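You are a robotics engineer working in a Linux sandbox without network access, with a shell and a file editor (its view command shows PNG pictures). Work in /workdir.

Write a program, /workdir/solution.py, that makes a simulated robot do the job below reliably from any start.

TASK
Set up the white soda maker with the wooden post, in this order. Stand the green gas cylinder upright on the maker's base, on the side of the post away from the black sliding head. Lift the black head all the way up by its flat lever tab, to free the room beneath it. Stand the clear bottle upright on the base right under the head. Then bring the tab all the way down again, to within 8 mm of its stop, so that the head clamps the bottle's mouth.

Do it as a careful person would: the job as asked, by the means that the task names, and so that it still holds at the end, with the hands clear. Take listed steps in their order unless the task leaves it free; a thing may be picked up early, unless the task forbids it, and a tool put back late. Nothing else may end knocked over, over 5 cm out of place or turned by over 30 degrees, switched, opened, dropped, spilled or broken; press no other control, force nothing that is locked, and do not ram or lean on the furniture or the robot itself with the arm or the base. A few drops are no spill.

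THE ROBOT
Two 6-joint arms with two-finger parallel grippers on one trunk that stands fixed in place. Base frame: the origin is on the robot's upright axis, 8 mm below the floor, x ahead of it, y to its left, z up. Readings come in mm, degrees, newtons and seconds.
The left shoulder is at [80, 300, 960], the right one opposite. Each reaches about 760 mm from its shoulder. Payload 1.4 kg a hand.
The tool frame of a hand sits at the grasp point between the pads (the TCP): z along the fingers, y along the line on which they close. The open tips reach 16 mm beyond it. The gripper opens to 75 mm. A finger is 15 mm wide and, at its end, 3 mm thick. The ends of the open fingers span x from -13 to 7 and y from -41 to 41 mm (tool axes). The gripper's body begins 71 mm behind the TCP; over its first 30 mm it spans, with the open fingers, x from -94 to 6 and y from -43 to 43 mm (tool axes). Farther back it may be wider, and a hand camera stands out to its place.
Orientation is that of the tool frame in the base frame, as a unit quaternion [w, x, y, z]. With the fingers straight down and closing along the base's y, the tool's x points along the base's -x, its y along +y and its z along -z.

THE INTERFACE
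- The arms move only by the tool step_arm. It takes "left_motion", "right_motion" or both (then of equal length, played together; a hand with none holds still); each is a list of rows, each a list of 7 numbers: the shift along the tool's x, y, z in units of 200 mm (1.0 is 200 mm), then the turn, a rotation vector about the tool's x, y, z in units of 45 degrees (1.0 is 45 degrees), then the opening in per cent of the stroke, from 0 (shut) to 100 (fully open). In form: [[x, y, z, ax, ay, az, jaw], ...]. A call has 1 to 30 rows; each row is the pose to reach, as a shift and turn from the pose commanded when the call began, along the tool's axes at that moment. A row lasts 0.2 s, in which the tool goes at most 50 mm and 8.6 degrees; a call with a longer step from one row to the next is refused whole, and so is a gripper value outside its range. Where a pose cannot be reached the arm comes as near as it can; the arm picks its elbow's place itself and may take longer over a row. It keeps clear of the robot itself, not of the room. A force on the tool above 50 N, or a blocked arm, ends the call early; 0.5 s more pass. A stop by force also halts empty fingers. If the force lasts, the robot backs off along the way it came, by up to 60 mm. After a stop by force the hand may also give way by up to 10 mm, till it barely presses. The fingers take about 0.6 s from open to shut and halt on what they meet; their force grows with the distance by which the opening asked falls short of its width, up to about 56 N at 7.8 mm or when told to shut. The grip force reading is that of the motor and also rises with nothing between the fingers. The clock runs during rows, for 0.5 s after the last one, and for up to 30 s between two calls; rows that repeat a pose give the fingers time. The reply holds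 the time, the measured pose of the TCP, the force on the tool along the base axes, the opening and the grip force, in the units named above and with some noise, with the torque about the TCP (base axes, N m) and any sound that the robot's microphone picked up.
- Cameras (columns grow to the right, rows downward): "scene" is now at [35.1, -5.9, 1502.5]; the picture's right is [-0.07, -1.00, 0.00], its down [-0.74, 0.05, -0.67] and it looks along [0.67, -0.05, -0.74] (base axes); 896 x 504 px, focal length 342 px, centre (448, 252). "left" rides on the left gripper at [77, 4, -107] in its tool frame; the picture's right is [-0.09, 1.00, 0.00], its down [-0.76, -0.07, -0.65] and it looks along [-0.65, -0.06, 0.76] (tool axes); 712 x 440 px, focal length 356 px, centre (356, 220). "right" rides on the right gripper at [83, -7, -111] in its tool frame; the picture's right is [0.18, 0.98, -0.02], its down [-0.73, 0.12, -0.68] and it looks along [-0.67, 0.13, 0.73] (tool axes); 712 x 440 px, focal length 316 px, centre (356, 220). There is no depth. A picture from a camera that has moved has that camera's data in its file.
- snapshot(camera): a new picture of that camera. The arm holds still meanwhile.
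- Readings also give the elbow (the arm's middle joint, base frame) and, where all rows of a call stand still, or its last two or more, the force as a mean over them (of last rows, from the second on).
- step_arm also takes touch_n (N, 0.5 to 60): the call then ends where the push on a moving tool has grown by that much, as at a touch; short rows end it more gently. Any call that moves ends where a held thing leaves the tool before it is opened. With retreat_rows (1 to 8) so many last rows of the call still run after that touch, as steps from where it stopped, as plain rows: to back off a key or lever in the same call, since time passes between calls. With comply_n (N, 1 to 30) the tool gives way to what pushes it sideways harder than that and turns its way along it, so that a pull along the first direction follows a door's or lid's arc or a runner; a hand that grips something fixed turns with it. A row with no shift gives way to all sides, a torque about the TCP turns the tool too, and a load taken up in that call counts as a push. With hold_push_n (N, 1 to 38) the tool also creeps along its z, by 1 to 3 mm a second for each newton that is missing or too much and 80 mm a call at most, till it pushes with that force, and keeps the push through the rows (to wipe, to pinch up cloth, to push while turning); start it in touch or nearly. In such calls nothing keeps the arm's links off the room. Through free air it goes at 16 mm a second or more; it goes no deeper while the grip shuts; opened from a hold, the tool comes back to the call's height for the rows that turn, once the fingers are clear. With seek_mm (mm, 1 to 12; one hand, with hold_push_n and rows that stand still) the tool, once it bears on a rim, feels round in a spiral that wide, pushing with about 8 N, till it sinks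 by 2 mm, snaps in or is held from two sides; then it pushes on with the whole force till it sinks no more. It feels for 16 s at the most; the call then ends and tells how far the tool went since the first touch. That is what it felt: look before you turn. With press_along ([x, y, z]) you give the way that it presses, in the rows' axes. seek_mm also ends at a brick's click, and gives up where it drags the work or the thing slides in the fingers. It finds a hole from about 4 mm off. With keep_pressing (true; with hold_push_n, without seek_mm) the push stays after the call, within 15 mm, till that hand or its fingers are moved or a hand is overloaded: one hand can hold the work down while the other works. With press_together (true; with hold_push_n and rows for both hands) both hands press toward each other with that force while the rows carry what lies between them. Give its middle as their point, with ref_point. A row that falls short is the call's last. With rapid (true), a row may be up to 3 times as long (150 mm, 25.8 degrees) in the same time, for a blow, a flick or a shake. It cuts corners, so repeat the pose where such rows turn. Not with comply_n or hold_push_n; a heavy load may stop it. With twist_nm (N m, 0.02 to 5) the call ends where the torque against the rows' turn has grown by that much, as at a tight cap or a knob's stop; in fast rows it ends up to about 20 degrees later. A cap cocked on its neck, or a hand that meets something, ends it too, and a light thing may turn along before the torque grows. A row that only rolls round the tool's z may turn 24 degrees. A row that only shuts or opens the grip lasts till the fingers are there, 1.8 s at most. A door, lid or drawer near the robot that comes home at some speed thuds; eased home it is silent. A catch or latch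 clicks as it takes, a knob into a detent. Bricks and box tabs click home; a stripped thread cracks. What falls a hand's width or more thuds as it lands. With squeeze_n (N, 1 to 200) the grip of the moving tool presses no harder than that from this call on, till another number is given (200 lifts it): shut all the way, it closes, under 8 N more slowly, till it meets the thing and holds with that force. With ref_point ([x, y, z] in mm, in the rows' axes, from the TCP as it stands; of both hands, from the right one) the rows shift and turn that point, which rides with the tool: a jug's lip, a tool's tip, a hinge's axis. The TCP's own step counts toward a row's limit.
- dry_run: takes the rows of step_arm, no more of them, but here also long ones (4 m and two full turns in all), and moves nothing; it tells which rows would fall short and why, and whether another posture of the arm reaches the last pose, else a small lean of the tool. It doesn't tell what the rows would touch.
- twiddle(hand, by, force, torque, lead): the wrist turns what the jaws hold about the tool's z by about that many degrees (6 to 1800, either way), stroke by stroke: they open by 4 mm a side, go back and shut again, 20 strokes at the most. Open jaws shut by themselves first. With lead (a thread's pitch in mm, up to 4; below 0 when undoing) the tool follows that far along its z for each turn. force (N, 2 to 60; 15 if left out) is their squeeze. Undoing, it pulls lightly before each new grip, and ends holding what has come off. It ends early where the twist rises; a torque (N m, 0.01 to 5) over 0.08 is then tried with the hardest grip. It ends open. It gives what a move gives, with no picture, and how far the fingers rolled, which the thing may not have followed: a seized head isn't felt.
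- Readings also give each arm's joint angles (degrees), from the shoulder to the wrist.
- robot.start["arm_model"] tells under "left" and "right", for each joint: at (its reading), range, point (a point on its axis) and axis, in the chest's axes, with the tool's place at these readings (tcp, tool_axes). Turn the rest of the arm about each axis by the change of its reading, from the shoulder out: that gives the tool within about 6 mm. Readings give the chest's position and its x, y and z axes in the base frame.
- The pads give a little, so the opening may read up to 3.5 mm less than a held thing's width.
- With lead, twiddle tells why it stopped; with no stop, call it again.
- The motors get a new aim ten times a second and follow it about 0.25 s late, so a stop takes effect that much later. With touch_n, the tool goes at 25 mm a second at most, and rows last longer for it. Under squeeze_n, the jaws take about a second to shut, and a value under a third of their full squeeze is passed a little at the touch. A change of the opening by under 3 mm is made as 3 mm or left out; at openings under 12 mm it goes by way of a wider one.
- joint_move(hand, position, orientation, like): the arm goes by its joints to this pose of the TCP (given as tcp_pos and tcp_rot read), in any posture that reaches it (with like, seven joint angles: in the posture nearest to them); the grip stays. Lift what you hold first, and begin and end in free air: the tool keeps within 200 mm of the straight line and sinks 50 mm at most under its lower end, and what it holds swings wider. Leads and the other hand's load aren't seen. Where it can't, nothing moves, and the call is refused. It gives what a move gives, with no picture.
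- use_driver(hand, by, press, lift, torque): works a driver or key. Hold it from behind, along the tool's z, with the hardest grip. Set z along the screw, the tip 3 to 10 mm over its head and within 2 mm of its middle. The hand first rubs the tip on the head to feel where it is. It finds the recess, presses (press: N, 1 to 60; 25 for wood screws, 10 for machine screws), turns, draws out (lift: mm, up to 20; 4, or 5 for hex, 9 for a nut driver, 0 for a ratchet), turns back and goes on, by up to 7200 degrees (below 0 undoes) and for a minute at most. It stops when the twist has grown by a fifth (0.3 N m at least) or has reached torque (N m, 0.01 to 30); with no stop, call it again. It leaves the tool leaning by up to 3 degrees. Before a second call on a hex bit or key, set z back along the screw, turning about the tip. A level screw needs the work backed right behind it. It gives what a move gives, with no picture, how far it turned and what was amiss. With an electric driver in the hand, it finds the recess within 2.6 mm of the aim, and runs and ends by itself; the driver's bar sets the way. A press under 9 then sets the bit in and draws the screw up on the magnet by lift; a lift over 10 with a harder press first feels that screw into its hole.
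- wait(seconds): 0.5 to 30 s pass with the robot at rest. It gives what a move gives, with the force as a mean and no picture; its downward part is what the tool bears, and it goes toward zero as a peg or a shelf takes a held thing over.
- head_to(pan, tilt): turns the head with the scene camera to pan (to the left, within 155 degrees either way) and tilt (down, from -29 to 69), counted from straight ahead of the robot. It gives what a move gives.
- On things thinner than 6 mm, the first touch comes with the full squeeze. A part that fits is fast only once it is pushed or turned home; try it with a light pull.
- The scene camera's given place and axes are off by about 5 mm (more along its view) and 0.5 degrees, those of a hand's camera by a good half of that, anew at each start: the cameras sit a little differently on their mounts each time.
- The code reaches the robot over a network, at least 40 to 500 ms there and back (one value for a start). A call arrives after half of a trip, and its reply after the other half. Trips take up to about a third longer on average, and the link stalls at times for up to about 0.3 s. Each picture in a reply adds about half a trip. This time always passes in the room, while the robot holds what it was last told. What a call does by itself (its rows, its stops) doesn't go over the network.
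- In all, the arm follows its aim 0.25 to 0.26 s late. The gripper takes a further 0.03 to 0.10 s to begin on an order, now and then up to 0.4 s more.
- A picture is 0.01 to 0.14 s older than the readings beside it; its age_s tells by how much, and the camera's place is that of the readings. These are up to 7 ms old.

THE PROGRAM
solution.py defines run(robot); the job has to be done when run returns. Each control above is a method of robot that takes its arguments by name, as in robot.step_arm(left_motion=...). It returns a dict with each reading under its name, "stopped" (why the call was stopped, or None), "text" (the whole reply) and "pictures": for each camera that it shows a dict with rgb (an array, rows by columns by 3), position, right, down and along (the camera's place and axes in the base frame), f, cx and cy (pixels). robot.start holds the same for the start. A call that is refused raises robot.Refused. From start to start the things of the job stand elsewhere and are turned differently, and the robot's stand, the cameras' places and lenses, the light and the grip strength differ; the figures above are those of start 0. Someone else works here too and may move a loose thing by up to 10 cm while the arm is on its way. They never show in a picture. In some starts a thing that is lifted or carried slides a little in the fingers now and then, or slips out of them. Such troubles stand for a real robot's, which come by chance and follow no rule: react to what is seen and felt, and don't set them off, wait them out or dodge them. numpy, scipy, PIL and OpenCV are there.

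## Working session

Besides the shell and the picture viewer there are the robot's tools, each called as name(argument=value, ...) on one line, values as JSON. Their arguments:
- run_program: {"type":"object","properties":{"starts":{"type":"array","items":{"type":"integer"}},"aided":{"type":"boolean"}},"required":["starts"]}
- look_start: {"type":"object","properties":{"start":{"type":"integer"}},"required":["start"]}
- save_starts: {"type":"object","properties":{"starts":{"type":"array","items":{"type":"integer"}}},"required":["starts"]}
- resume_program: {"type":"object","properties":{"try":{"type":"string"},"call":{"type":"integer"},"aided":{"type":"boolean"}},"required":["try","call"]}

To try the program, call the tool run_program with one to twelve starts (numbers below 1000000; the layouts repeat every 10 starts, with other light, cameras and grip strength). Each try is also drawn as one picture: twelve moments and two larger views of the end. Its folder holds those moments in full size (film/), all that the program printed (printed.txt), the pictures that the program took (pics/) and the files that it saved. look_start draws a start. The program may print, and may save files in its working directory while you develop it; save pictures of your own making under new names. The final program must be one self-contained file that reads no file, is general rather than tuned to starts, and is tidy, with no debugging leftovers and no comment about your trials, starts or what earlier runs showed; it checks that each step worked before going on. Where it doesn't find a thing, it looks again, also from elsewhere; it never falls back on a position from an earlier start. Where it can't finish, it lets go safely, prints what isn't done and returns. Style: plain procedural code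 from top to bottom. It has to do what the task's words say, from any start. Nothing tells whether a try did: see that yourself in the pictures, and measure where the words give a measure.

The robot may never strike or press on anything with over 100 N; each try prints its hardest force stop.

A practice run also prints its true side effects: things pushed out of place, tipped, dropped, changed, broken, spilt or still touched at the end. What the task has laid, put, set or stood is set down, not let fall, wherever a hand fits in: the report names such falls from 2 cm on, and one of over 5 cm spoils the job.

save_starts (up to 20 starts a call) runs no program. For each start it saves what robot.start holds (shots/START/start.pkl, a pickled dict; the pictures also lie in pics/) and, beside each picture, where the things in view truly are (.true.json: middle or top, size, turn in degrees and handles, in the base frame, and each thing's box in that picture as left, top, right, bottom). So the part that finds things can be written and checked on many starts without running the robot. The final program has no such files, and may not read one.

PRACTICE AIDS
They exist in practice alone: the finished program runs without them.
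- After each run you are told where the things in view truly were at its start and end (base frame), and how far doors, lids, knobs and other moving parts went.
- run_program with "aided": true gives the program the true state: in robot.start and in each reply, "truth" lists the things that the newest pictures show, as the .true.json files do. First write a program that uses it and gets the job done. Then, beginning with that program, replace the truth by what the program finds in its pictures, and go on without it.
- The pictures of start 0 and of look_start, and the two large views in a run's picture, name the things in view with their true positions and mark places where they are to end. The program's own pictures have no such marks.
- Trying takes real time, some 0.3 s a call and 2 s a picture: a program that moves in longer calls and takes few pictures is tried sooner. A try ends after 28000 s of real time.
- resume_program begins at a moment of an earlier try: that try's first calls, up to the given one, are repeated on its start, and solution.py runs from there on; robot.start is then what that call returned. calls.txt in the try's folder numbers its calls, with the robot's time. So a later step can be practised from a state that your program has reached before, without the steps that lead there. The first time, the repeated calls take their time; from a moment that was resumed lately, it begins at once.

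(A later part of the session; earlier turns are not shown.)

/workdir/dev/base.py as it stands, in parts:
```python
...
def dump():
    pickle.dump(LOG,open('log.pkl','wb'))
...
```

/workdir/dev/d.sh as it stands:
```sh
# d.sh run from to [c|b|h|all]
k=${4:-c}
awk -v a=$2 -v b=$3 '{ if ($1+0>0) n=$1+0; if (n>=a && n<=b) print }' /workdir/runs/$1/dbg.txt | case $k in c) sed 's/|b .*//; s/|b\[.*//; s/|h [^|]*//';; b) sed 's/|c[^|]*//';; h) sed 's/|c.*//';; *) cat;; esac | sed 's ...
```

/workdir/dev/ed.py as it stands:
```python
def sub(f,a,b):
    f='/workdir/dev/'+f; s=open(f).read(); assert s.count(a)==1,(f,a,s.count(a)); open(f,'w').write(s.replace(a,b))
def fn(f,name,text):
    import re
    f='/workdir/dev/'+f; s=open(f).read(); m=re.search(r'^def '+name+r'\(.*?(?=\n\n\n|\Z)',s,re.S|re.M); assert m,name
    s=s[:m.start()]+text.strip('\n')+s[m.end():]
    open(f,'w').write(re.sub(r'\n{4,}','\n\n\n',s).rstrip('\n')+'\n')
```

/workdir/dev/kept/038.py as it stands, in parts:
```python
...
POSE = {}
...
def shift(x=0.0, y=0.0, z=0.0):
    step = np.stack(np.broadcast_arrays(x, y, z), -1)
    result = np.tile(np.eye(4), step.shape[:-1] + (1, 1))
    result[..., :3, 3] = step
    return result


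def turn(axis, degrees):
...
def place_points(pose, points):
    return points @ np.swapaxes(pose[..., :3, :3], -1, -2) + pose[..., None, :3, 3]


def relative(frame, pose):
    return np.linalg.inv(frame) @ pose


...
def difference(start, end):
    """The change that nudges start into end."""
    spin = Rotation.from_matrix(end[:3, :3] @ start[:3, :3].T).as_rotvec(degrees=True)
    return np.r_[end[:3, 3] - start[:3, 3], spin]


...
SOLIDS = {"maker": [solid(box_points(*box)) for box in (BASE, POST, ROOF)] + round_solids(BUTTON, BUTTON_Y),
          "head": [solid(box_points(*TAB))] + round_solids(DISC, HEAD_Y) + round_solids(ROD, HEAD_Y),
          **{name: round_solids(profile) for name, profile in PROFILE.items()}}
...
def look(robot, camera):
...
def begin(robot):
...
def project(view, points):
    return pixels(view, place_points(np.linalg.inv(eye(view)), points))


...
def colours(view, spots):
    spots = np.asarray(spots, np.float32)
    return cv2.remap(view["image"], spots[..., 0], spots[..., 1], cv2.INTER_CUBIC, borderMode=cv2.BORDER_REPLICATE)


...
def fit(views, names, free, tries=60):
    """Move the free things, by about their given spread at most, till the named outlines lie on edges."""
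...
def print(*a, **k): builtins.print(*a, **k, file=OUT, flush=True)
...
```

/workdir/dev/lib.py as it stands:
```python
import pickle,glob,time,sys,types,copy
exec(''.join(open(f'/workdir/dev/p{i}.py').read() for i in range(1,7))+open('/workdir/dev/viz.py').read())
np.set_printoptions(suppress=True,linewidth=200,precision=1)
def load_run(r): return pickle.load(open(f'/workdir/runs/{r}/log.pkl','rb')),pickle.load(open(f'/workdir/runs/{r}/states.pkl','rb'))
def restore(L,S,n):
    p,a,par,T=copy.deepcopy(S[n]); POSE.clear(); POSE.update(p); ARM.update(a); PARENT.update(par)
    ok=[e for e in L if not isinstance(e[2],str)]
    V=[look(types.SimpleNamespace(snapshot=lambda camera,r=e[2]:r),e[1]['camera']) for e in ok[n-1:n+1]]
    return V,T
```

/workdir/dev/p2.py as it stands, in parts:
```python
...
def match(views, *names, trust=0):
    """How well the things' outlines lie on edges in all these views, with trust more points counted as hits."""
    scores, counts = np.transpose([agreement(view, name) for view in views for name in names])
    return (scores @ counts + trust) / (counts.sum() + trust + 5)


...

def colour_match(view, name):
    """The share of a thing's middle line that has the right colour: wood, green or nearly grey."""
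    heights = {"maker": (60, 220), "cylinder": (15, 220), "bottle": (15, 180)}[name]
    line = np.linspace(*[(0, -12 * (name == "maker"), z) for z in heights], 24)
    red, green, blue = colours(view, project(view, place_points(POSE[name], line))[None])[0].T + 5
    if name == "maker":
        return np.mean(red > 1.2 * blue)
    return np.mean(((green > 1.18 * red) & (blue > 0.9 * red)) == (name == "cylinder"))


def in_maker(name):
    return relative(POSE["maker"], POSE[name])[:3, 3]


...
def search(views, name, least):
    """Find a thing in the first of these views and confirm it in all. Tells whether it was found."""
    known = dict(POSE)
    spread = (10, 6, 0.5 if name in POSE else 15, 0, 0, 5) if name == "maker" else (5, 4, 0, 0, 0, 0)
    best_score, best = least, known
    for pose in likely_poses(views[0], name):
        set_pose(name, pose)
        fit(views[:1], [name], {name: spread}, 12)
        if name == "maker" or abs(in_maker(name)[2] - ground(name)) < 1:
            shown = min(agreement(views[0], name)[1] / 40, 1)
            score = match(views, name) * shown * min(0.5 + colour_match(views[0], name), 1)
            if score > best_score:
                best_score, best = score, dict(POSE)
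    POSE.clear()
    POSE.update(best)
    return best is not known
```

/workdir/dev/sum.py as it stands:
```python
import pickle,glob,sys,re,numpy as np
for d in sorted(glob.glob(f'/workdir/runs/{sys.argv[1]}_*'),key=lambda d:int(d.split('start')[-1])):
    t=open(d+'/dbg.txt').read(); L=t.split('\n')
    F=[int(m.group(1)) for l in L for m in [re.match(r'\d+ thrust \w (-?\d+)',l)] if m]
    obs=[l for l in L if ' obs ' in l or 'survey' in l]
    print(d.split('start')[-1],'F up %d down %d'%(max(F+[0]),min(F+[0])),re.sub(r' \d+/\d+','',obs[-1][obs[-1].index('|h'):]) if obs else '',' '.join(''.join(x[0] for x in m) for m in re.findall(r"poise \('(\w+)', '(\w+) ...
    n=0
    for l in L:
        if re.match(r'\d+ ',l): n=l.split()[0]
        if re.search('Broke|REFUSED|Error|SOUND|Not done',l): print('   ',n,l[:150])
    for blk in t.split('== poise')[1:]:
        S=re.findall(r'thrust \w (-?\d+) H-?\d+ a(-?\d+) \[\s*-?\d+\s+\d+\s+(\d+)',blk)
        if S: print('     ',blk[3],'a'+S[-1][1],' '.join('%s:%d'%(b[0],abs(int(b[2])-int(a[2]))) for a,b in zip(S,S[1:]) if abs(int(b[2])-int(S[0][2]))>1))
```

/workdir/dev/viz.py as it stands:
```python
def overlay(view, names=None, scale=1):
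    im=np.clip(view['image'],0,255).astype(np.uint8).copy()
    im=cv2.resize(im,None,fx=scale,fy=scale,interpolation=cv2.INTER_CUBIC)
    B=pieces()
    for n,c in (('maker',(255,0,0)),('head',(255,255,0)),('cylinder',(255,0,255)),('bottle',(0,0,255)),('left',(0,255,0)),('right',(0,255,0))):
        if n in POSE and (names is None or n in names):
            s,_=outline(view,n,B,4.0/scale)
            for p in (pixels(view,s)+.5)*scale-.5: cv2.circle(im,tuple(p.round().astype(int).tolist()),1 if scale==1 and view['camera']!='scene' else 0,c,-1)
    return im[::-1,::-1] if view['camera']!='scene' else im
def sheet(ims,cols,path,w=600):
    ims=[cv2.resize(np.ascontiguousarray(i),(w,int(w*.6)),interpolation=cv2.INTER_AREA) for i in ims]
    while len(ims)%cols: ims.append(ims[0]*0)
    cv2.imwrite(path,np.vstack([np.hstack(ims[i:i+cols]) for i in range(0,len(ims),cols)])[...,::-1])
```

run_program(starts=[300,301,302,303,304,305,306,307,308,309])

```text
start 300: the program ran to its end; ended at 525 s after 270 calls; force stops 0; side effects: none; picture: runs/038_start300/film.png
truly, at the start (base frame, mm): gas cylinder middle [581.0, -206.0, 1021.0], turned 48.0 degrees; soda maker gas cylinder bay top [740.0, -89.0, 908.0], turned -163.0 degrees; soda maker sealing head middle [698.0, 54.0, 1122.0], slid to 44.0 (shut 0.0, open 44.0); soda bottle middle [593.0, 137.0, 988.0], turned 102.0 degrees; soda maker bottle stand top [703.0, 36.0, 908.0], turned -163.0 degrees
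truly, at the end (base frame, mm): gas cylinder middle [743.0, -88.0, 1041.0], turned 41.0 degrees; soda maker gas cylinder bay top [741.0, -88.0, 908.0], turned -163.0 degrees; soda maker sealing head middle [698.0, 55.0, 1122.0], slid to 44.0 (shut 0.0, open 44.0); soda bottle middle [708.0, 35.0, 1008.0], turned 112.0 degrees; soda maker bottle stand top [703.0, 37.0, 908.0], turned -163.0 degrees
truly, parts that move: soda maker sealing head slides from 0 (shut) to 44 (open) mm: 44 at the start, -0 to 44 on the way, 44 at the end; soda maker gas button slides from 0 (shut) to 6 (open) mm: -0 at the start, -0 to -0 on the way, -0 at the end

start 301: the program ran to its end; ended at 448 s after 255 calls; force stops 0; side effects: none; picture: runs/038_start301/film.png
truly, at the start (base frame, mm): gas cylinder middle [621.0, -129.0, 1022.0], turned -151.0 degrees; soda maker gas cylinder bay top [762.0, -82.0, 910.0], turned -159.0 degrees; soda maker sealing head middle [710.0, 57.0, 1124.0], slid to 44.0 (shut 0.0, open 44.0); soda bottle middle [551.0, 133.0, 990.0], turned -40.0 degrees; soda maker bottle stand top [716.0, 39.0, 910.0], turned -159.0 degrees
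truly, at the end (base frame, mm): gas cylinder middle [763.0, -83.0, 1042.0], turned -155.0 degrees; soda maker gas cylinder bay top [762.0, -81.0, 910.0], turned -159.0 degrees; soda maker sealing head middle [709.0, 58.0, 1124.0], slid to 44.0 (shut 0.0, open 44.0); soda bottle middle [721.0, 43.0, 1010.0], turned -23.0 degrees; soda maker bottle stand top [716.0, 40.0, 910.0], turned -159.0 degrees
truly, parts that move: soda maker sealing head slides from 0 (shut) to 44 (open) mm: 44 at the start, -0 to 44 on the way, 44 at the end; soda maker gas button slides from 0 (shut) to 6 (open) mm: -0 at the start, -0 to -0 on the way, -0 at the end

start 302: the program ran to its end; ended at 478 s after 251 calls; force stops 0; side effects: none; picture: runs/038_start302/film.png
truly, at the start (base frame, mm): gas cylinder middle [577.0, -262.0, 1013.0], turned -79.0 degrees; soda maker gas cylinder bay top [651.0, -39.0, 900.0], turned -163.0 degrees; soda maker sealing head middle [608.0, 104.0, 1114.0], slid to 44.0 (shut 0.0, open 44.0); soda bottle middle [516.0, 332.0, 980.0], turned 132.0 degrees; soda maker bottle stand top [614.0, 86.0, 900.0], turned -163.0 degrees; can of lager middle [792.0, -237.0, 955.0], turned 157.0 degrees; soda maker middle [631.0, 28.0, 1048.0], turned -163.0 degrees
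truly, at the end (base frame, mm): gas cylinder middle [652.0, -40.0, 1033.0], turned -50.0 degrees; soda maker gas cylinder bay top [651.0, -39.0, 900.0], turned -163.0 degrees; soda maker sealing head middle [609.0, 104.0, 1114.0], slid to 44.0 (shut 0.0, open 44.0); soda bottle middle [621.0, 85.0, 1000.0], turned 117.0 degrees; soda maker bottle stand top [614.0, 86.0, 900.0], turned -163.0 degrees
truly, parts that move: soda maker sealing head slides from 0 (shut) to 44 (open) mm: 44 at the start, -0 to 44 on the way, 44 at the end; soda maker gas button slides from 0 (shut) to 6 (open) mm: -0 at the start, -0 to -0 on the way, -0 at the end

start 303: the program ran to its end; ended at 433 s after 261 calls; force stops 0; side effects: none; picture: runs/038_start303/film.png
truly, at the start (base frame, mm): gas cylinder middle [704.0, -235.0, 1016.0], turned 87.0 degrees; soda maker gas cylinder bay top [707.0, -6.0, 904.0], turned -176.0 degrees; soda maker sealing head middle [695.0, 143.0, 1118.0], slid to 44.0 (shut 0.0, open 44.0); soda bottle middle [515.0, 351.0, 984.0], turned 152.0 degrees; soda maker bottle stand top [697.0, 124.0, 904.0], turned -176.0 degrees; mayonnaise jar middle [562.0, -164.0, 947.0], turned 169.0 degrees; lid middle [562.0, -164.0, 1005.0], turned 169.0 degrees
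truly, at the end (base frame, mm): gas cylinder middle [705.0, -9.0, 1036.0], turned 62.0 degrees; soda maker gas cylinder bay top [707.0, -5.0, 904.0], turned -176.0 degrees; soda maker sealing head middle [695.0, 144.0, 1118.0], slid to 44.0 (shut 0.0, open 44.0); soda bottle middle [698.0, 127.0, 1004.0], turned 167.0 degrees; soda maker bottle stand top [697.0, 125.0, 904.0], turned -176.0 degrees
truly, parts that move: soda maker sealing head slides from 0 (shut) to 44 (open) mm: 44 at the start, -0 to 44 on the way, 44 at the end; soda maker gas button slides from 0 (shut) to 6 (open) mm: -0 at the start, -0 to -0 on the way, -0 at the end

start 304: the program ran to its end; ended at 704 s after 420 calls; force stops 0; side effects: none; picture: runs/038_start304/film.png
truly, at the start (base frame, mm): gas cylinder middle [638.0, -397.0, 1004.0], turned 74.0 degrees; soda maker gas cylinder bay top [687.0, -277.0, 892.0], turned 176.0 degrees; soda maker sealing head middle [697.0, -128.0, 1106.0], slid to 44.0 (shut 0.0, open 44.0); soda bottle middle [595.0, 38.0, 972.0], turned 24.0 degrees; soda maker bottle stand top [695.0, -147.0, 892.0], turned 176.0 degrees
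truly, at the end (base frame, mm): gas cylinder middle [693.0, -277.0, 1024.0], turned 94.0 degrees; soda maker gas cylinder bay top [693.0, -276.0, 892.0], turned 169.0 degrees; soda maker sealing head middle [721.0, -129.0, 1106.0], slid to 44.0 (shut 0.0, open 44.0); soda bottle middle [720.0, -147.0, 992.0], turned 3.0 degrees; soda maker bottle stand top [717.0, -148.0, 892.0], turned 169.0 degrees
truly, parts that move: soda maker sealing head slides from 0 (shut) to 44 (open) mm: 44 at the start, 0 to 44 on the way, 44 at the end; soda maker gas button slides from 0 (shut) to 6 (open) mm: -0 at the start, -0 to -0 on the way, -0 at the end

start 305: the program ran to its end; ended at 422 s after 248 calls; force stops 0; side effects: none; picture: runs/038_start305/film.png
truly, at the start (base frame, mm): gas cylinder middle [680.0, -354.0, 1020.0], turned -15.0 degrees; soda maker gas cylinder bay top [674.0, -222.0, 908.0], turned 175.0 degrees; soda maker sealing head middle [688.0, -74.0, 1122.0], slid to 44.0 (shut 0.0, open 44.0); soda bottle middle [647.0, 132.0, 988.0], turned 92.0 degrees; soda maker bottle stand top [686.0, -93.0, 908.0], turned 175.0 degrees; soda maker middle [681.0, -152.0, 1055.0], turned 175.0 degrees
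truly, at the end (base frame, mm): gas cylinder middle [675.0, -222.0, 1040.0], turned 12.0 degrees; soda maker gas cylinder bay top [675.0, -221.0, 908.0], turned 175.0 degrees; soda maker sealing head middle [688.0, -73.0, 1122.0], slid to 44.0 (shut 0.0, open 44.0); soda bottle middle [690.0, -95.0, 1008.0], turned 53.0 degrees; soda maker bottle stand top [686.0, -92.0, 908.0], turned 175.0 degrees
truly, parts that move: soda maker sealing head slides from 0 (shut) to 44 (open) mm: 44 at the start, -0 to 44 on the way, 44 at the end; soda maker gas button slides from 0 (shut) to 6 (open) mm: -0 at the start, -0 to -0 on the way, -0 at the end

start 306: the program ran to its end; ended at 405 s after 242 calls; force stops 0; side effects: none; picture: runs/038_start306/film.png
truly, at the start (base frame, mm): gas cylinder middle [638.0, -476.0, 1009.0], turned -72.0 degrees; soda maker gas cylinder bay top [663.0, -271.0, 896.0], turned 176.0 degrees; soda maker sealing head middle [673.0, -122.0, 1110.0], slid to 44.0 (shut 0.0, open 44.0); soda bottle middle [520.0, -21.0, 976.0], turned -134.0 degrees; soda maker bottle stand top [672.0, -141.0, 896.0], turned 176.0 degrees; soda maker middle [667.0, -201.0, 1044.0], turned 176.0 degrees; soda maker gas button middle [670.0, -171.0, 1216.0], slid to -0.0 (shut 0.0, open 6.0)
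truly, at the end (base frame, mm): gas cylinder middle [664.0, -271.0, 1029.0], turned -38.0 degrees; soda maker gas cylinder bay top [663.0, -271.0, 896.0], turned 176.0 degrees; soda maker sealing head middle [673.0, -122.0, 1110.0], slid to 44.0 (shut 0.0, open 44.0); soda bottle middle [674.0, -140.0, 996.0], turned -151.0 degrees; soda maker bottle stand top [671.0, -141.0, 896.0], turned 176.0 degrees
truly, parts that move: soda maker sealing head slides from 0 (shut) to 44 (open) mm: 44 at the start, -0 to 44 on the way, 44 at the end; soda maker gas button slides from 0 (shut) to 6 (open) mm: -0 at the start, -0 to -0 on the way, -0 at the end

start 307: the program ran to its end; ended at 359 s after 238 calls; force stops 0; side effects: none; picture: runs/038_start307/film.png
truly, at the start (base frame, mm): gas cylinder middle [676.0, -291.0, 1018.0], turned -83.0 degrees; soda maker gas cylinder bay top [708.0, -195.0, 906.0], turned -170.0 degrees; soda maker sealing head middle [681.0, -48.0, 1120.0], slid to 44.0 (shut 0.0, open 44.0); soda bottle middle [516.0, 8.0, 986.0], turned 13.0 degrees; soda maker bottle stand top [685.0, -67.0, 906.0], turned -170.0 degrees; soda maker middle [695.0, -126.0, 1053.0], turned -170.0 degrees
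truly, at the end (base frame, mm): gas cylinder middle [709.0, -195.0, 1038.0], turned -58.0 degrees; soda maker gas cylinder bay top [708.0, -194.0, 906.0], turned -169.0 degrees; soda maker sealing head middle [680.0, -47.0, 1120.0], slid to 44.0 (shut 0.0, open 44.0); soda bottle middle [682.0, -65.0, 1006.0], turned 6.0 degrees; soda maker bottle stand top [683.0, -66.0, 906.0], turned -169.0 degrees
truly, parts that move: soda maker sealing head slides from 0 (shut) to 44 (open) mm: 44 at the start, 0 to 44 on the way, 44 at the end; soda maker gas button slides from 0 (shut) to 6 (open) mm: -0 at the start, -0 to -0 on the way, -0 at the end

start 308: the program ran to its end; ended at 444 s after 283 calls; force stops 0; side effects: none; picture: runs/038_start308/film.png
truly, at the start (base frame, mm): gas cylinder middle [613.0, -166.0, 1018.0], turned -65.0 degrees; soda maker gas cylinder bay top [674.0, 24.0, 906.0], turned -174.0 degrees; soda maker sealing head middle [660.0, 172.0, 1120.0], slid to 44.0 (shut 0.0, open 44.0); soda bottle middle [500.0, 212.0, 986.0], turned 176.0 degrees; soda maker bottle stand top [662.0, 153.0, 906.0], turned -174.0 degrees; tin of beetroot middle [770.0, -254.0, 941.0], turned 155.0 degrees; muscade spice jar middle [719.0, 323.0, 932.0], turned -137.0 degrees
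truly, at the end (base frame, mm): gas cylinder middle [677.0, 21.0, 1038.0], turned -47.0 degrees; soda maker gas cylinder bay top [675.0, 24.0, 906.0], turned -175.0 degrees; soda maker sealing head middle [662.0, 173.0, 1120.0], slid to 44.0 (shut 0.0, open 44.0); soda bottle middle [666.0, 155.0, 1006.0], turned 145.0 degrees; soda maker bottle stand top [663.0, 154.0, 906.0], turned -175.0 degrees
truly, parts that move: soda maker sealing head slides from 0 (shut) to 44 (open) mm: 44 at the start, -0 to 44 on the way, 44 at the end; soda maker gas button slides from 0 (shut) to 6 (open) mm: -0 at the start, -0 to -0 on the way, -0 at the end

start 309: the program ran to its end; ended at 169 s after 116 calls; force stops 0; side effects: none; picture: runs/038_start309/film.png
truly, at the start (base frame, mm): gas cylinder middle [585.0, -247.0, 1013.0], turned -11.0 degrees; soda maker gas cylinder bay top [720.0, 12.0, 901.0], turned -179.0 degrees; soda maker sealing head middle [717.0, 161.0, 1115.0], slid to 44.0 (shut 0.0, open 44.0); soda bottle middle [645.0, 314.0, 981.0], turned 94.0 degrees; soda maker bottle stand top [717.0, 142.0, 901.0], turned -179.0 degrees; tin of tomatoes middle [742.0, -255.0, 936.0], turned 34.0 degrees; soda maker middle [719.0, 82.0, 1048.0], turned -179.0 degrees
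truly, at the end (base frame, mm): gas cylinder middle [585.0, -247.0, 1013.0], turned -11.0 degrees; soda maker gas cylinder bay top [720.0, 12.0, 901.0], turned -179.0 degrees; soda maker sealing head middle [717.0, 161.0, 1115.0], slid to 44.0 (shut 0.0, open 44.0); soda bottle middle [645.0, 314.0, 981.0], turned 94.0 degrees; soda maker bottle stand top [717.0, 142.0, 901.0], turned -179.0 degrees
truly, parts that move: soda maker sealing head slides from 0 (shut) to 44 (open) mm: 44 at the start, 44 to 44 on the way, 44 at the end
```

```bash
cd /workdir; python3 dev/sum.py 038 | grep -v '^      ' ; head -8 runs/038_start309/dbg.txt; ls runs/038_start309/pics | head -20 | tr '\n' ' '
```

```text
300 F up 26 down -22 |h 0.0 |c[3 -71 20]0 |b[5 57 20]0 lu ld
301 F up 12 down -8 |h -0.1 |c[0 -72 20]0 |b[7 60 20]0 lu ld
302 F up 12 down -8 |h 0.1 |c[1 -71 20]0 |b[7 57 20]0 lu ld
303 F up 19 down -15 |h 0.2 |c[-2 -74 20]0 |b[2 62 20]0 lu ld
304 F up 37 down -26 |h 0.1 |c[1 -71 20]0 |b[6 61 20]0 ru rd
    227 Broke off: the bottle does not come up.
    282 Broke off: the bottle does not come up.
305 F up 8 down -8 |h -0.1 |c[1 -70 20]0 |b[5 57 20]0 lu ld
306 F up 15 down -12 |h -0.3 |c[1 -70 20]0 |b[3 61 20]0 lu rd
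307 F up 12 down -8 |h -0.1 |c[1 -72 20]0 |b[0 61 20]0 lu rd
308 F up 26 down -19 |h 0.2 |c[2 -74 20]0 |b[5 62 20]0 lu ld
309 F up 0 down 0  
    0 Broke off: the cylinder is not to be seen.
    0 Broke off: the cylinder is not to be seen.
    0 Broke off: the cylinder is not to be seen.
    0 Broke off: the cylinder is not to be seen.
    0 Broke off: the cylinder is not to be seen.
    0 Broke off: the cylinder is not to be seen.
    0 Broke off: the cylinder is not to be seen.
    0 Broke off: the cylinder is not to be seen.
    0 Not done: stand the gas cylinder on the base; lift the head; stand the bottle under the head; bring the head down on the bottle.
Broke off: the cylinder is not to be seen.
Broke off: the cylinder is not to be seen.
Broke off: the cylinder is not to be seen.
Broke off: the cylinder is not to be seen.
Broke off: the cylinder is not to be seen.
Broke off: the cylinder is not to be seen.
Broke off: the cylinder is not to be seen.
Broke off: the cylinder is not to be seen.
000_left.json 000_left.png 000_right.json 000_right.png 000_scene.json 000_scene.png 007_scene.json 007_scene.png 009_scene.json 009_scene.png 011_scene.json 011_scene.png 013_scene.json 013_scene.png 015_scene.json 015_scene.png 017_scene.json 017_scene.png 019_scene.json 019_scene.png 
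```

View /workdir/runs/038_start309/pics/019_scene.png

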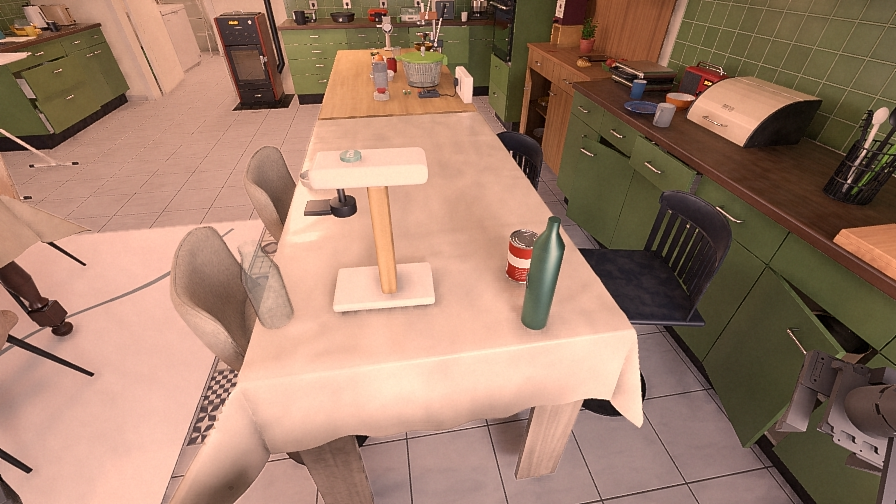

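save_starts(starts=[7000,7001,7002,7003,7004,7005,7006,7007,7008,7009,7010,7011,7012,7013,7014,7015,7016,7017,7018,309])

```text
shots/7000: start.pkl, pics/000_scene.true.json, pics/000_right.true.json, pics/000_left.true.json
shots/7001: start.pkl, pics/000_scene.true.json, pics/000_right.true.json, pics/000_left.true.json
shots/7002: start.pkl, pics/000_scene.true.json, pics/000_right.true.json, pics/000_left.true.json
shots/7003: start.pkl, pics/000_scene.true.json, pics/000_right.true.json, pics/000_left.true.json
shots/7004: start.pkl, pics/000_scene.true.json, pics/000_right.true.json, pics/000_left.true.json
shots/7005: start.pkl, pics/000_scene.true.json, pics/000_right.true.json, pics/000_left.true.json
shots/7006: start.pkl, pics/000_scene.true.json, pics/000_right.true.json, pics/000_left.true.json
shots/7007: start.pkl, pics/000_scene.true.json, pics/000_right.true.json, pics/000_left.true.json
shots/7008: start.pkl, pics/000_scene.true.json, pics/000_right.true.json, pics/000_left.true.json
shots/7009: start.pkl, pics/000_scene.true.json, pics/000_right.true.json, pics/000_left.true.json
shots/7010: start.pkl, pics/000_scene.true.json, pics/000_right.true.json, pics/000_left.true.json
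shots/7011: start.pkl, pics/000_scene.true.json, pics/000_right.true.json, pics/000_left.true.json
shots/7012: start.pkl, pics/000_scene.true.json, pics/000_right.true.json, pics/000_left.true.json
shots/7013: start.pkl, pics/000_scene.true.json, pics/000_right.true.json, pics/000_left.true.json
shots/7014: start.pkl, pics/000_scene.true.json, pics/000_right.true.json, pics/000_left.true.json
shots/7015: start.pkl, pics/000_scene.true.json, pics/000_right.true.json, pics/000_left.true.json
shots/7016: start.pkl, pics/000_scene.true.json, pics/000_right.true.json, pics/000_left.true.json
shots/7017: start.pkl, pics/000_scene.true.json, pics/000_right.true.json, pics/000_left.true.json
shots/7018: start.pkl, pics/000_scene.true.json, pics/000_right.true.json, pics/000_left.true.json
shots/309: start.pkl, pics/000_scene.true.json, pics/000_right.true.json, pics/000_left.true.json
```

```bash
cd /workdir; ls dev; ls shots/7000 shots/7000/pics; python3 -c "
import json;[print(t) for t in json.load(open('shots/7000/pics/000_scene.true.json'))]" | cut -c1-250
```

```text
an1.py
base.py
cal.py
cal1.pkl
calls.py
cmdlog.py
d.sh
dims.pkl
e1.py
e10.py
e2.py
e3.py
e4.py
e5.py
e6.py
e7.py
e8.py
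e9.py
ed.py
exsv.py
fing.py
fitdims.py
fitdims2.py
fric.py
kept
kin.py
lib.py
mk.sh
mkres.py
mont.py
moved.py
p1.py
p2.py
p3.py
p4.py
p5.py
p6.py
peak.py
replay.py
show.py
sum.py
sv
t1.py
t2.py
t3.py
t4.py
t5.py
t6.py
t7.py
t8.py
t9.py
tr.py
v1
v2
viz.py
wrap.py
shots/7000:
pics
start.pkl

shots/7000/pics:
000_left.json
000_left.png
000_left.true.json
000_right.json
000_right.png
000_right.true.json
000_scene.json
000_scene.png
000_scene.true.json
time_s
things
```

save_starts(starts=[7019,7020,7021,7022,7023,7024,7025,7026,7027,7028,7029,7030,7031,7032,7033,7034,7035,7036,7037,7038])

```text
shots/7019: start.pkl, pics/000_scene.true.json, pics/000_right.true.json, pics/000_left.true.json
shots/7020: start.pkl, pics/000_scene.true.json, pics/000_right.true.json, pics/000_left.true.json
shots/7021: start.pkl, pics/000_scene.true.json, pics/000_right.true.json, pics/000_left.true.json
shots/7022: start.pkl, pics/000_scene.true.json, pics/000_right.true.json, pics/000_left.true.json
shots/7023: start.pkl, pics/000_scene.true.json, pics/000_right.true.json, pics/000_left.true.json
shots/7024: start.pkl, pics/000_scene.true.json, pics/000_right.true.json, pics/000_left.true.json
shots/7025: start.pkl, pics/000_scene.true.json, pics/000_right.true.json, pics/000_left.true.json
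shots/7026: start.pkl, pics/000_scene.true.json, pics/000_right.true.json, pics/000_left.true.json
shots/7027: start.pkl, pics/000_scene.true.json, pics/000_right.true.json, pics/000_left.true.json
shots/7028: start.pkl, pics/000_scene.true.json, pics/000_right.true.json, pics/000_left.true.json
shots/7029: start.pkl, pics/000_scene.true.json, pics/000_right.true.json, pics/000_left.true.json
shots/7030: start.pkl, pics/000_scene.true.json, pics/000_right.true.json, pics/000_left.true.json
shots/7031: start.pkl, pics/000_scene.true.json, pics/000_right.true.json, pics/000_left.true.json
shots/7032: start.pkl, pics/000_scene.true.json, pics/000_right.true.json, pics/000_left.true.json
shots/7033: start.pkl, pics/000_scene.true.json, pics/000_right.true.json, pics/000_left.true.json
shots/7034: start.pkl, pics/000_scene.true.json, pics/000_right.true.json, pics/000_left.true.json
shots/7035: start.pkl, pics/000_scene.true.json, pics/000_right.true.json, pics/000_left.true.json
shots/7036: start.pkl, pics/000_scene.true.json, pics/000_right.true.json, pics/000_left.true.json
shots/7037: start.pkl, pics/000_scene.true.json, pics/000_right.true.json, pics/000_left.true.json
shots/7038: start.pkl, pics/000_scene.true.json, pics/000_right.true.json, pics/000_left.true.json
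```

save_starts(starts=[7039,7040,7041,7042,7043,7044,7045,7046,7047,7048,7049,7050,7051,7052,7053,7054,7055,7056,7057,7058])

```text
shots/7039: start.pkl, pics/000_scene.true.json, pics/000_right.true.json, pics/000_left.true.json
shots/7040: start.pkl, pics/000_scene.true.json, pics/000_right.true.json, pics/000_left.true.json
shots/7041: start.pkl, pics/000_scene.true.json, pics/000_right.true.json, pics/000_left.true.json
shots/7042: start.pkl, pics/000_scene.true.json, pics/000_right.true.json, pics/000_left.true.json
shots/7043: start.pkl, pics/000_scene.true.json, pics/000_right.true.json, pics/000_left.true.json
shots/7044: start.pkl, pics/000_scene.true.json, pics/000_right.true.json, pics/000_left.true.json
shots/7045: start.pkl, pics/000_scene.true.json, pics/000_right.true.json, pics/000_left.true.json
shots/7046: start.pkl, pics/000_scene.true.json, pics/000_right.true.json, pics/000_left.true.json
shots/7047: start.pkl, pics/000_scene.true.json, pics/000_right.true.json, pics/000_left.true.json
shots/7048: start.pkl, pics/000_scene.true.json, pics/000_right.true.json, pics/000_left.true.json
shots/7049: start.pkl, pics/000_scene.true.json, pics/000_right.true.json, pics/000_left.true.json
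shots/7050: start.pkl, pics/000_scene.true.json, pics/000_right.true.json, pics/000_left.true.json
shots/7051: start.pkl, pics/000_scene.true.json, pics/000_right.true.json, pics/000_left.true.json
shots/7052: start.pkl, pics/000_scene.true.json, pics/000_right.true.json, pics/000_left.true.json
shots/7053: start.pkl, pics/000_scene.true.json, pics/000_right.true.json, pics/000_left.true.json
shots/7054: start.pkl, pics/000_scene.true.json, pics/000_right.true.json, pics/000_left.true.json
shots/7055: start.pkl, pics/000_scene.true.json, pics/000_right.true.json, pics/000_left.true.json
shots/7056: start.pkl, pics/000_scene.true.json, pics/000_right.true.json, pics/000_left.true.json
shots/7057: start.pkl, pics/000_scene.true.json, pics/000_right.true.json, pics/000_left.true.json
shots/7058: start.pkl, pics/000_scene.true.json, pics/000_right.true.json, pics/000_left.true.json
```

save_starts(starts=[7059,7060,7061,7062,7063,7064,7065,7066,7067,7068,7069,7070,7071,7072,7073,7074,7075,7076,7077,7079])

```text
shots/7059: start.pkl, pics/000_scene.true.json, pics/000_right.true.json, pics/000_left.true.json
shots/7060: start.pkl, pics/000_scene.true.json, pics/000_right.true.json, pics/000_left.true.json
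shots/7061: start.pkl, pics/000_scene.true.json, pics/000_right.true.json, pics/000_left.true.json
shots/7062: start.pkl, pics/000_scene.true.json, pics/000_right.true.json, pics/000_left.true.json
shots/7063: start.pkl, pics/000_scene.true.json, pics/000_right.true.json, pics/000_left.true.json
shots/7064: start.pkl, pics/000_scene.true.json, pics/000_right.true.json, pics/000_left.true.json
shots/7065: start.pkl, pics/000_scene.true.json, pics/000_right.true.json, pics/000_left.true.json
shots/7066: start.pkl, pics/000_scene.true.json, pics/000_right.true.json, pics/000_left.true.json
shots/7067: start.pkl, pics/000_scene.true.json, pics/000_right.true.json, pics/000_left.true.json
shots/7068: start.pkl, pics/000_scene.true.json, pics/000_right.true.json, pics/000_left.true.json
shots/7069: start.pkl, pics/000_scene.true.json, pics/000_right.true.json, pics/000_left.true.json
shots/7070: start.pkl, pics/000_scene.true.json, pics/000_right.true.json, pics/000_left.true.json
shots/7071: start.pkl, pics/000_scene.true.json, pics/000_right.true.json, pics/000_left.true.json
shots/7072: start.pkl, pics/000_scene.true.json, pics/000_right.true.json, pics/000_left.true.json
shots/7073: start.pkl, pics/000_scene.true.json, pics/000_right.true.json, pics/000_left.true.json
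shots/7074: start.pkl, pics/000_scene.true.json, pics/000_right.true.json, pics/000_left.true.json
shots/7075: start.pkl, pics/000_scene.true.json, pics/000_right.true.json, pics/000_left.true.json
shots/7076: start.pkl, pics/000_scene.true.json, pics/000_right.true.json, pics/000_left.true.json
shots/7077: start.pkl, pics/000_scene.true.json, pics/000_right.true.json, pics/000_left.true.json
shots/7079: start.pkl, pics/000_scene.true.json, pics/000_right.true.json, pics/000_left.true.json
```

```bash
cd /workdir; cat dev/t1.py | head -40; echo; head -30 dev/t2.py; ls dev/sv | head -30 | tr '\n' ' '; python3 -c "
import json;[print(t) for t in json.load(open('shots/7000/pics/000_scene.true.json'))['things'][:2]]" | cut -c1-250
```

```text
import pickle,glob,json,time,sys,types
DEBUG=[]
exec(open('dev/p1.py').read()+open('dev/p2.py').read())
np.set_printoptions(suppress=True,linewidth=200)
fs=sorted(glob.glob('shots/*/start.pkl'),key=lambda f:int(f.split('/')[1]))[int(sys.argv[1])::2]
for f in fs:
    n=int(f.split('/')[1]); s=pickle.load(open(f,'rb')); T={t['name']:t for t in json.load(open(f'shots/{n%10}/pics/000_scene.true.json'))['things']}
    robot=types.SimpleNamespace(start=s,snapshot=lambda camera:s); POSE.clear(); begin(robot); ARM['left']['work height']=885; t0=time.time()
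    v=look(robot,'scene'); out=[n]
    for name,tn in (('maker','soda maker bottle stand'),('cylinder','gas cylinder'),('bottle','soda bottle')):
        DEBUG.clear(); ok=search(v,name)
        if name=='maker': POSE['head']=POSE['maker']
        tp=np.array(T[tn].get('top') or T[tn]['centre'][:2]+T[tn]['foot_top_z'][:1])
        if ok:
            p=(POSE[name]@(shift(0,60,20) if name=='maker' else np.eye(4)))[:3,3]
            out+=[name[0],(p-tp).round().astype(int),max(d[1] for d in DEBUG),max([d[1] for d in DEBUG if np.linalg.norm(d[2]-POSE[name][:3,3])>15]+[0])]
        else: out+=[name,'NOT FOUND',max(d[1] for d in DEBUG)]
    print(*out,round(time.time()-t0))

import pickle,glob,json,time,sys,types
DEBUG=[]
exec(open('dev/p1.py').read()+open('dev/p2.py').read()+open('dev/p3.py').read())
np.set_printoptions(suppress=True,linewidth=200)
for n in range(10+int(sys.argv[1]),20,2):
    L=pickle.load(open(f'runs/004_start{n}/log.pkl','rb')); s=L[0][1]; T={t['name']:t for t in s['truth']}
    robot=types.SimpleNamespace(start=s); POSE.clear(); begin(robot); ARM['left']['work height']=885; t0=time.time(); V=[]
    for tag,r in L[1:]:
        if tag!='snap': take_reply(r); continue
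        for t in r['truth']: T[t['name']]=t
        robot.snapshot=lambda camera:r; V.append(look(robot,'scene'))
        if len(V)==7: break
    out=[n]
    for name in('maker','cylinder','bottle'):
        DEBUG.clear(); search(V[-1],name); POSE['head']=POSE['maker']
        out+=[max(d[1] for d in DEBUG),max([d[1] for d in DEBUG if np.linalg.norm(d[2]-POSE[name][:3,3])>120]+[0])]
    fit(V,['maker','head','cylinder','bottle'],{'scene mount':(5,5,7,.5,.5,.5),'table':(15,15,10,0,0,0),'maker':(3,3,0,0,0,2),'cylinder':(5,3,0,0,0,0),'bottle':(5,3,0,0,0,0)},1)
    for name,tn in (('maker','soda maker bottle stand'),('cylinder','gas cylinder'),('bottle','soda bottle')):
        tp=np.array(T[tn].get('top') or T[tn]['centre'][:2]+T[tn]['foot_top_z'][:1]); p=(POSE[name]@(shift(0,60,20) if name=='maker' else np.eye(4)))[:3,3]
        out+=[name[0],(p-tp).round(1)]
    t1=time.time(); P=raised_points(V[-1],V[:-1]); map_clutter(P)
    print(*out,difference(np.eye(4),POSE['scene mount']).round(1),round(t1-t0),round(time.time()-t1))
    H=(CLUTTER['distance']==0).sum(2)*8.; im=cv2.applyColorMap(np.clip(H,0,255).astype(np.uint8),cv2.COLORMAP_JET)[...,::-1].copy(); im[H==0]=40
    im=cv2.resize(im[::-1,::-1],None,fx=3,fy=3,interpolation=cv2.INTER_NEAREST)
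    for t in T.values():
        if 'foot_top_z' in t and t['name']!='lid':
            c=(int((796-t['centre'][1])/8*3),int((996-t['centre'][0])/8*3)); cv2.circle(im,c,int(t['size'][0]/16*3),(255,255,255),1); cv2.putText(im,t['name'][:6]+str(int(t['size'][2])),(c[0]-25,c[1]+30),0,.4,(255,255,255))
    cv2.imwrite(f'/tmp/m{n}.png',im[...,::-1])
008_start10_0.pkl 008_start10_1.pkl 008_start10_2.pkl 008_start1_0.pkl 008_start1_1.pkl 008_start2_0.pkl 008_start2_1.pkl 008_start2_2.pkl 008_start3_0.pkl 008_start3_1.pkl 008_start3_2.pkl 008_start4_0.pkl 008_start4_1.pkl 008_start5_0.pkl 008_start5_1.pkl 008_start5_2.pkl 008_start6_0.pkl 008_start6_1.pkl 008_start7_0.pkl 008_start7_1.pkl 008_start7_2.pkl 008_start8_0.pkl 008_start8_1.pkl 008_start8_2.pkl 008_start9_0.pkl 008_start9_1.pkl 008_start9_2.pkl 010_start10_0.pkl 010_start20_0.pkl 010_start30_0.pkl {'name': 'gas cylinder', 'centre': [581.0, -206.0, 1021.0], 'size': [58.0, 58.0, 265.0], 'yaw': 48.0, 'tilt': 0, 'foot_top_z': [888.0, 1153.0], 'box': [550, 229, 604, 351]}
{'name': 'soda maker gas cylinder bay', 'top': [740.0, -89.0, 908.0], 'size': [72.0, 72.0], 'yaw': -163.0}
```

```bash
cd /workdir; export OMP_NUM_THREADS=1 OPENBLAS_NUM_THREADS=1; cat > dev/t10.py <<'P'
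exec(open('/workdir/dev/lib.py').read())
import json
np.set_printoptions(precision=2)
def shot(n):
    s=pickle.load(open(f'shots/{n}/start.pkl','rb')); T={}
    for m in (n%10,n): T.update({t['name']:t for t in json.load(open(f'shots/{m}/pics/000_scene.true.json'))['things']})
    robot=types.SimpleNamespace(start=s,snapshot=lambda camera:s); POSE.clear(); begin(robot); v=look(robot,'scene')
    u=T['soda maker bottle stand']; P={'maker':shift(*u['top'])@turn('z',u['yaw']+180)@shift(0,-60,-20)}; P['head']=P['maker']
    for k,tn in(('cylinder','gas cylinder'),('bottle','soda bottle')): P[k]=shift(*T[tn]['centre'][:2],T[tn]['foot_top_z'][0])
    return v,P
NS=sorted(int(f.split('/')[1]) for f in glob.glob('shots/*/start.pkl'))
if __name__=='__main__' and len(sys.argv)==1:
  R=[]
  for n in NS:
    v,P=shot(n); POSE.update(P); fit([v],list(SOLIDS),{'scene mount':(5,5,7,.5,.5,.5)},20); row=[]
    for name,hs in {"maker": (60, 220), "cylinder": (15, 220), "bottle": (15, 180)}.items():
        line = np.linspace(*[(0, -12 * (name == "maker"), z) for z in hs], 24)
        row.append(np.median(colours(v, project(v, place_points(POSE[name], line))[None])[0]+5,0))
    line=np.linspace((0,-95,335),(0,-10,335),24); row.append(np.median(colours(v, project(v, place_points(POSE['maker'], line))[None])[0]+5,0))
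    im=v['image'].reshape(-1,3); row.append(im.mean(0)+5); R.append(row)
  R=np.array(R); pickle.dump(R,open('/tmp/col.pkl','wb'))
  for tag,W in(('none',1),('roof',R[:,3:4]),('mean',R[:,4:5])):
    Q=R/W; print(tag)
    for k,name in enumerate(('post','cyl','bottle','roof','mean')): print('  ',name,'g/r',np.percentile(Q[:,k,1]/Q[:,k,0],(0,3,50,97,100)),'b/r',np.percentile(Q[:,k,2]/Q[:,k,0],(0,3,50,97,100)))
P
python3 dev/t10.py
```

```text
none
   post g/r [0.7  0.73 0.85 0.96 0.98] b/r [0.45 0.51 0.67 0.82 0.84]
   cyl g/r [1.07 1.18 1.41 1.64 1.82] b/r [0.97 1.1  1.3  1.6  1.78]
   bottle g/r [0.81 0.94 1.05 1.15 1.18] b/r [0.72 0.89 1.02 1.2  1.25]
   roof g/r [0.8  0.89 1.   1.09 1.12] b/r [0.71 0.87 0.98 1.12 1.19]
   mean g/r [0.79 0.89 1.   1.08 1.1 ] b/r [0.67 0.83 0.94 1.08 1.14]
roof
   post g/r [0.75 0.77 0.86 0.92 0.94] b/r [0.48 0.54 0.67 0.78 0.81]
   cyl g/r [1.13 1.24 1.41 1.56 1.65] b/r [1.14 1.2  1.33 1.5  1.54]
   bottle g/r [0.99 1.01 1.05 1.08 1.09] b/r [0.98 1.   1.05 1.11 1.15]
   roof g/r [1. 1. 1. 1. 1.] b/r [1. 1. 1. 1. 1.]
   mean g/r [0.97 0.97 1.   1.02 1.04] b/r [0.91 0.93 0.96 1.   1.01]
mean
   post g/r [0.75 0.76 0.85 0.93 0.97] b/r [0.5  0.56 0.69 0.82 0.87]
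   cyl g/r [1.13 1.23 1.41 1.57 1.65] b/r [1.17 1.25 1.38 1.56 1.58]
   bottle g/r [0.99 1.01 1.05 1.08 1.1 ] b/r [0.98 1.04 1.08 1.16 1.18]
   roof g/r [0.97 0.98 1.   1.03 1.03] b/r [0.99 1.   1.04 1.08 1.1 ]
   mean g/r [1. 1. 1. 1. 1.] b/r [1. 1. 1. 1. 1.]
```

```bash
cd /workdir/dev; export OMP_NUM_THREADS=1 OPENBLAS_NUM_THREADS=1; python3 - <<'P'
from ed import *
fn('p2.py','colour_match','''def patch_colours(view, name, low, high):
    """The colours on a grid between two corners in a thing's frame."""
    grid = np.array(list(itertools.product(*np.linspace(low, high, 6).T)))
    return colours(view, project(view, place_points(POSE[name], grid))[None])[0] + 5


def colour_match(view, name):
    """The share of a thing's middle that has the right colour against the white roof: wood, green or nearly grey."""
    middle = ((0, -22, 60), (0, -2, 220)) if name == "maker" else ((0, -20, 15), (0, 20, 170))
    white = np.median(patch_colours(view, "maker", (-25, -95, 335), (25, -10, 335)), 0)
    red, green, blue = (patch_colours(view, name, *middle) / white).T
    if name == "maker":
        return np.mean(red > 1.15 * blue)
    return np.mean(((green > 1.15 * red) & (blue > red)) == (name == "cylinder"))
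''')
sub('p2.py','min(0.5 + colour_match','min(0.6 + colour_match')
P
cat > t11.py <<'P'
import sys; sys.argv.append('x')
exec(open('/workdir/dev/t10.py').read())
for n in NS[int(sys.argv[1])::2]:
    v,P=shot(n); out=[]
    for name,least in(('maker',.55),('cylinder',.45),('bottle',.45)):
        ok=search([v],name,least)
        if name=='maker':
            if not ok: out+=[999,0,0]*3; break
            POSE['head']=POSE['maker']
        if ok:
            d=difference(P[name],POSE[name]) if name=='maker' else in_maker(name)-relative(P['maker'],P[name])[:3,3]
            out+=[np.linalg.norm(d[:3]),100*match([v],name),100*colour_match(v,name)]
        else: out+=[999,0,0]
    print(n,*np.round(out).astype(int),flush=True)
P
cd ..; time (python3 dev/t11.py 0 > /tmp/a.txt & python3 dev/t11.py 1 > /tmp/b.txt; wait); cat /tmp/a.txt /tmp/b.txt | awk '$2>25||$5>8||$8>8||$3<70||$6<65||$9<58||$4<50||$7<50||$10<50'; cat /tmp/a.txt /tmp/b.txt | wc -l
```

```text
4 6 88 100 1 58 100 1 88 100
6 9 85 100 999 0 0 1 79 100
16 13 84 100 999 0 0 2 79 100
126 16 79 100 1 66 33 1 77 100
7003 10 88 100 7 69 100 999 0 0
7013 14 86 100 4 70 100 999 0 0
7015 5 87 100 5 63 75 2 75 100
7023 8 88 100 6 71 89 930 48 83
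7043 8 84 100 0 70 100 999 0 0
7049 7 77 100 11 84 100 8 57 100
7053 7 87 100 1 72 100 999 0 0
7063 9 85 100 3 74 100 999 0 0
54326 2 90 100 999 0 0 2 79 100
121 18 68 100 3 75 100 4 79 100
7006 5 88 100 999 0 0 1 84 100
7016 10 87 100 999 0 0 1 81 100
7026 7 89 100 999 0 0 1 79 100
7036 10 84 100 999 0 0 1 81 100
7046 8 90 100 999 0 0 0 83 100
7054 8 90 100 2 64 100 1 88 100
7056 7 86 100 17 51 33 1 81 100
7066 4 85 100 999 0 0 2 81 100
7072 11 76 100 4 61 100 4 76 100
7076 5 85 100 999 0 0 0 84 100
54323 10 75 100 3 73 100 999 0 0
120
real	3m39.813s
user	7m3.005s
sys	0m9.009s
```

```bash
cd /workdir; python3 dev/sum.py 038 | grep -A4 '^304' | tail -2; bash dev/d.sh 038_start304 160 375 b | sed 's/|h [0-9/]*/|h/' | grep -v 'way_to' | cut -c1-120; python3 - <<'P'
import pickle,numpy as np
S=pickle.load(open('/workdir/runs/038_start304/states.pkl','rb')); last=None
for n,s in S.items():
    p=(s[0]['maker']@[0,60,0,1])[:2]
    if last is None or np.linalg.norm(p-last)>2.5: print(n,p.round(),end=';')
    last=p
P
```

```text
      r a-92 22:1 26:3 30:7 30:1 33:3 37:7 37:15 37:7 37:0
      r a-18 -19:3 -22:6 -22:4 -26:16 -26:13 -26:1 -26:0
165 obs r e[-5.2 -1.5 0.4 -0.8 -0.2 2.5] miss[0 -2 -3] L0.0 w28 |m 93/85 |h 43.7 |b 91/68[-114 241 0]0
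169 obs r e[-0 -2.1 -0.2 -0.7 1.8 0.2] miss[-1 1 -1] L0.0 w75 |m 94/92 |h 44.1 |b 80/59[-112 241 0]0
172 obs r e[2.9 0.3 -7.3 -0.6 0.5 -0.1] miss[0 -1 0] L0.0 w75 |m 93/95 |h 44.0 |b 70/86[-114 240 0]0
175 obs r e[1.7 -1.5 -10.7 -1 0.3 -0.2] miss[-1 -2 0] L0.0 w75 |m 93/98 |h 43.7 |b 54/96[-113 239 0]0
179 heave ('bottle', 8) L1.6 z203 F [-1.6, -0.8, -2.8]
181 obs r e[1.6 -1.3 -9.8 -1 0.6 -0.2] miss[1 -1 3] L1.6 w40 |m 94/97 |h 44.0 |b 0/91[-114 241 12]1
185 obs r e[1.1 0.7 -9 -1 0.3 0 ] miss[3 1 6] L1.6 w40 |m 90/92 |h 43.8 |b 0/91[-118 92 39]1
194 obs r e[0.7 0.1 -8.8 -1 0.5 0.1] miss[0 1 0] L1.6 w40 |m 90/84 |h 43.6 |b 0/86[-71 76 29]0
203 obs r e[0.7 0 -11 -0.8 0.6 0.2] miss[0 0 -1] L1.6 w40 |m 91/88 |h 43.3 |b 60/91[-2 61 19]0
211 obs r e[2.1 -2.1 -9.9 -0.7 0.5 0.2] miss[2 -1 -5] L0.0 w60 |m 92/90 |h 43.5 |b 54/80[-7 41 20]0
 plan_stand 372.87 [191 -19.3 -31.9 -30.6 45.8]
 plan_stand 0.83 [191 -10.6 -37.6 -11.7 12.5]
213 obs r e[2.1 -2 -9.5 -0.7 0.6 0.2] miss[2 -1 -5] L0.0 w60 |m 92/90 |h 43.6 |b 47/81[-8 41 20]0
217 obs r e[5.7 -2.5 -5.2 -0.5 -1 -0.3] miss[1 -2 2] L0.0 w60 |m 87/93 |h 43.6 |b 58/82[-8 41 20]0
221 obs r e[4 0.5 -7.8 -0.9 -0.8 -0.3] miss[1 -1 -1] L0.0 w60 |m 85/92 |h 43.7 |b 60/78[-8 41 20]0
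227 obs r e[2.7 2.2 -8 -1.3 -0.3 0 ] miss[0 0 -1] L0.0 w60 |m 86/87 |h 43.9 |b 68/83[-8 42 20]0
Broke off: the bottle does not come up.
258 survey |m |h.7 |b[-9 38 20]0
 plan_stand 546.49 [191 -19 -28.3 -26.3 0.1]
 plan_stand 1.95 [191 -9.4 -38.6 -10.6 12.3]
262 obs r e[-5.4 3 0.7 -0.4 -0.2 2.9] miss[1 -2 -3] L0.0 w60 |m 82/85 |h 43.6 |b 59/78[-7 36 20]0
266 obs r e[6.6 -3.9 -4 -0.4 -1.2 -0.2] miss[1 -1 3] L0.0 w60 |m 82/91 |h 43.4 |b 59/73[-7 41 20]0
273 obs r e[6 -2.6 -5 -0.6 -1 -0.2] miss[-1 0 0] L0.0 w60 |m 80/93 |h 43.5 |b 60/71[-8 41 20]0
282 obs r e[4.2 1.1 -6.5 -1.4 -0.4 -0.1] miss[0 1 -3] L0.0 w60 |m 74/85 |h 44.0 |b 38/81[-9 42 20]0
Broke off: the bottle does not come up.
318 survey |m |h.4 |b[-4 47 20]0
 plan_stand 830.53 [191 -18.9 -23.3 -22.4 61.8]
 plan_stand 0.25 [191 -9.7 -12.6 -9.1 8.5]
322 obs r e[-4.4 2.1 -0.2 -0.5 -0.3 2.8] miss[0 -2 -4] L0.0 w60 |m 89/87 |h 43.4 |b 62/74[-6 46 20]0
326 obs r e[5.9 -2.1 -6 -0.4 0.4 0.1] miss[-1 -2 1] L0.0 w60 |m 87/92 |h 43.2 |b 55/81[-5 48 20]0
330 obs r e[4.2 0.7 -7 -0.7 0.5 0.2] miss[0 -1 0] L0.0 w60 |m 87/89 |h 43.2 |b 66/87[-5 49 20]0
334 obs r e[5 -2.4 -8.8 -0.5 0.3 -0.1] miss[1 0 -1] L0.0 w60 |m 87/85 |h 43.0 |b 0/88[-5 48 20]0
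339 heave ('bottle', 3) L0.8 z220 F [2.1, 1.3, -2.0]
341 obs r e[5.4 -2.5 -9.6 -0.3 0.7 0.1] miss[1 1 2] L0.8 w41 |m 89/82 |h 42.8 |b 0/89[-5 49 30]1
345 obs r e[4.6 -1.3 -8.4 -0.4 0.5 0.1] miss[-1 -1 -3] L0.8 w41 |m 90/84 |h 43.0 |b 0/90[-2 59 21]0
353 obs r e[6.4 -2 -6.8 -0.4 0.4 0 ] miss[0 -2 -6] L0.0 w60 |m 89/91 |h 43.0 |b 48/77[2 61 20]0
 plan_slide 280.79 [123 -5.1 -6 -1 ]
 plan_slide 1.87 [123 9.3 -6 -0.1]
== poise ('right', 'down') 569.9
355 obs r e[6.5 -2.3 -7.4 -0.4 0.2 -0 ] miss[0 -2 -6] L0.0 w60 |m 89/91 |h 42.9 |b 51/78[3 61 20]0
 plan_slide 1.90 [123 9.4 -6 -0.2]
359 obs r e[4.6 -0.5 -8.4 -0.7 1 0.2] miss[0 -1 3] L0.0 w28 |m 85/89 |h 43.2 |b 64/88[3 61 20]0
362 obs r e[3.9 -1 -8.8 -0.5 1.3 0.4] miss[-1 -1 0] L0.0 w28 |m 86/92 |h 43.2 |b 76/91[3 60 20]0
366 obs r e[4 -2.3 -10.4 -1 1.1 0.1] miss[1 0 0] L0.0 w28 |m 85/95 |h 43.1 |b 45/89[3 61 20]0
375 thrust r -8 H-0 a0 [ -7 123 278]
22 [ 695. -149.];149 [ 696. -151.];227 [ 701. -152.];262 [ 709. -152.];322 [ 720. -152.];393 [ 718. -150.];
```

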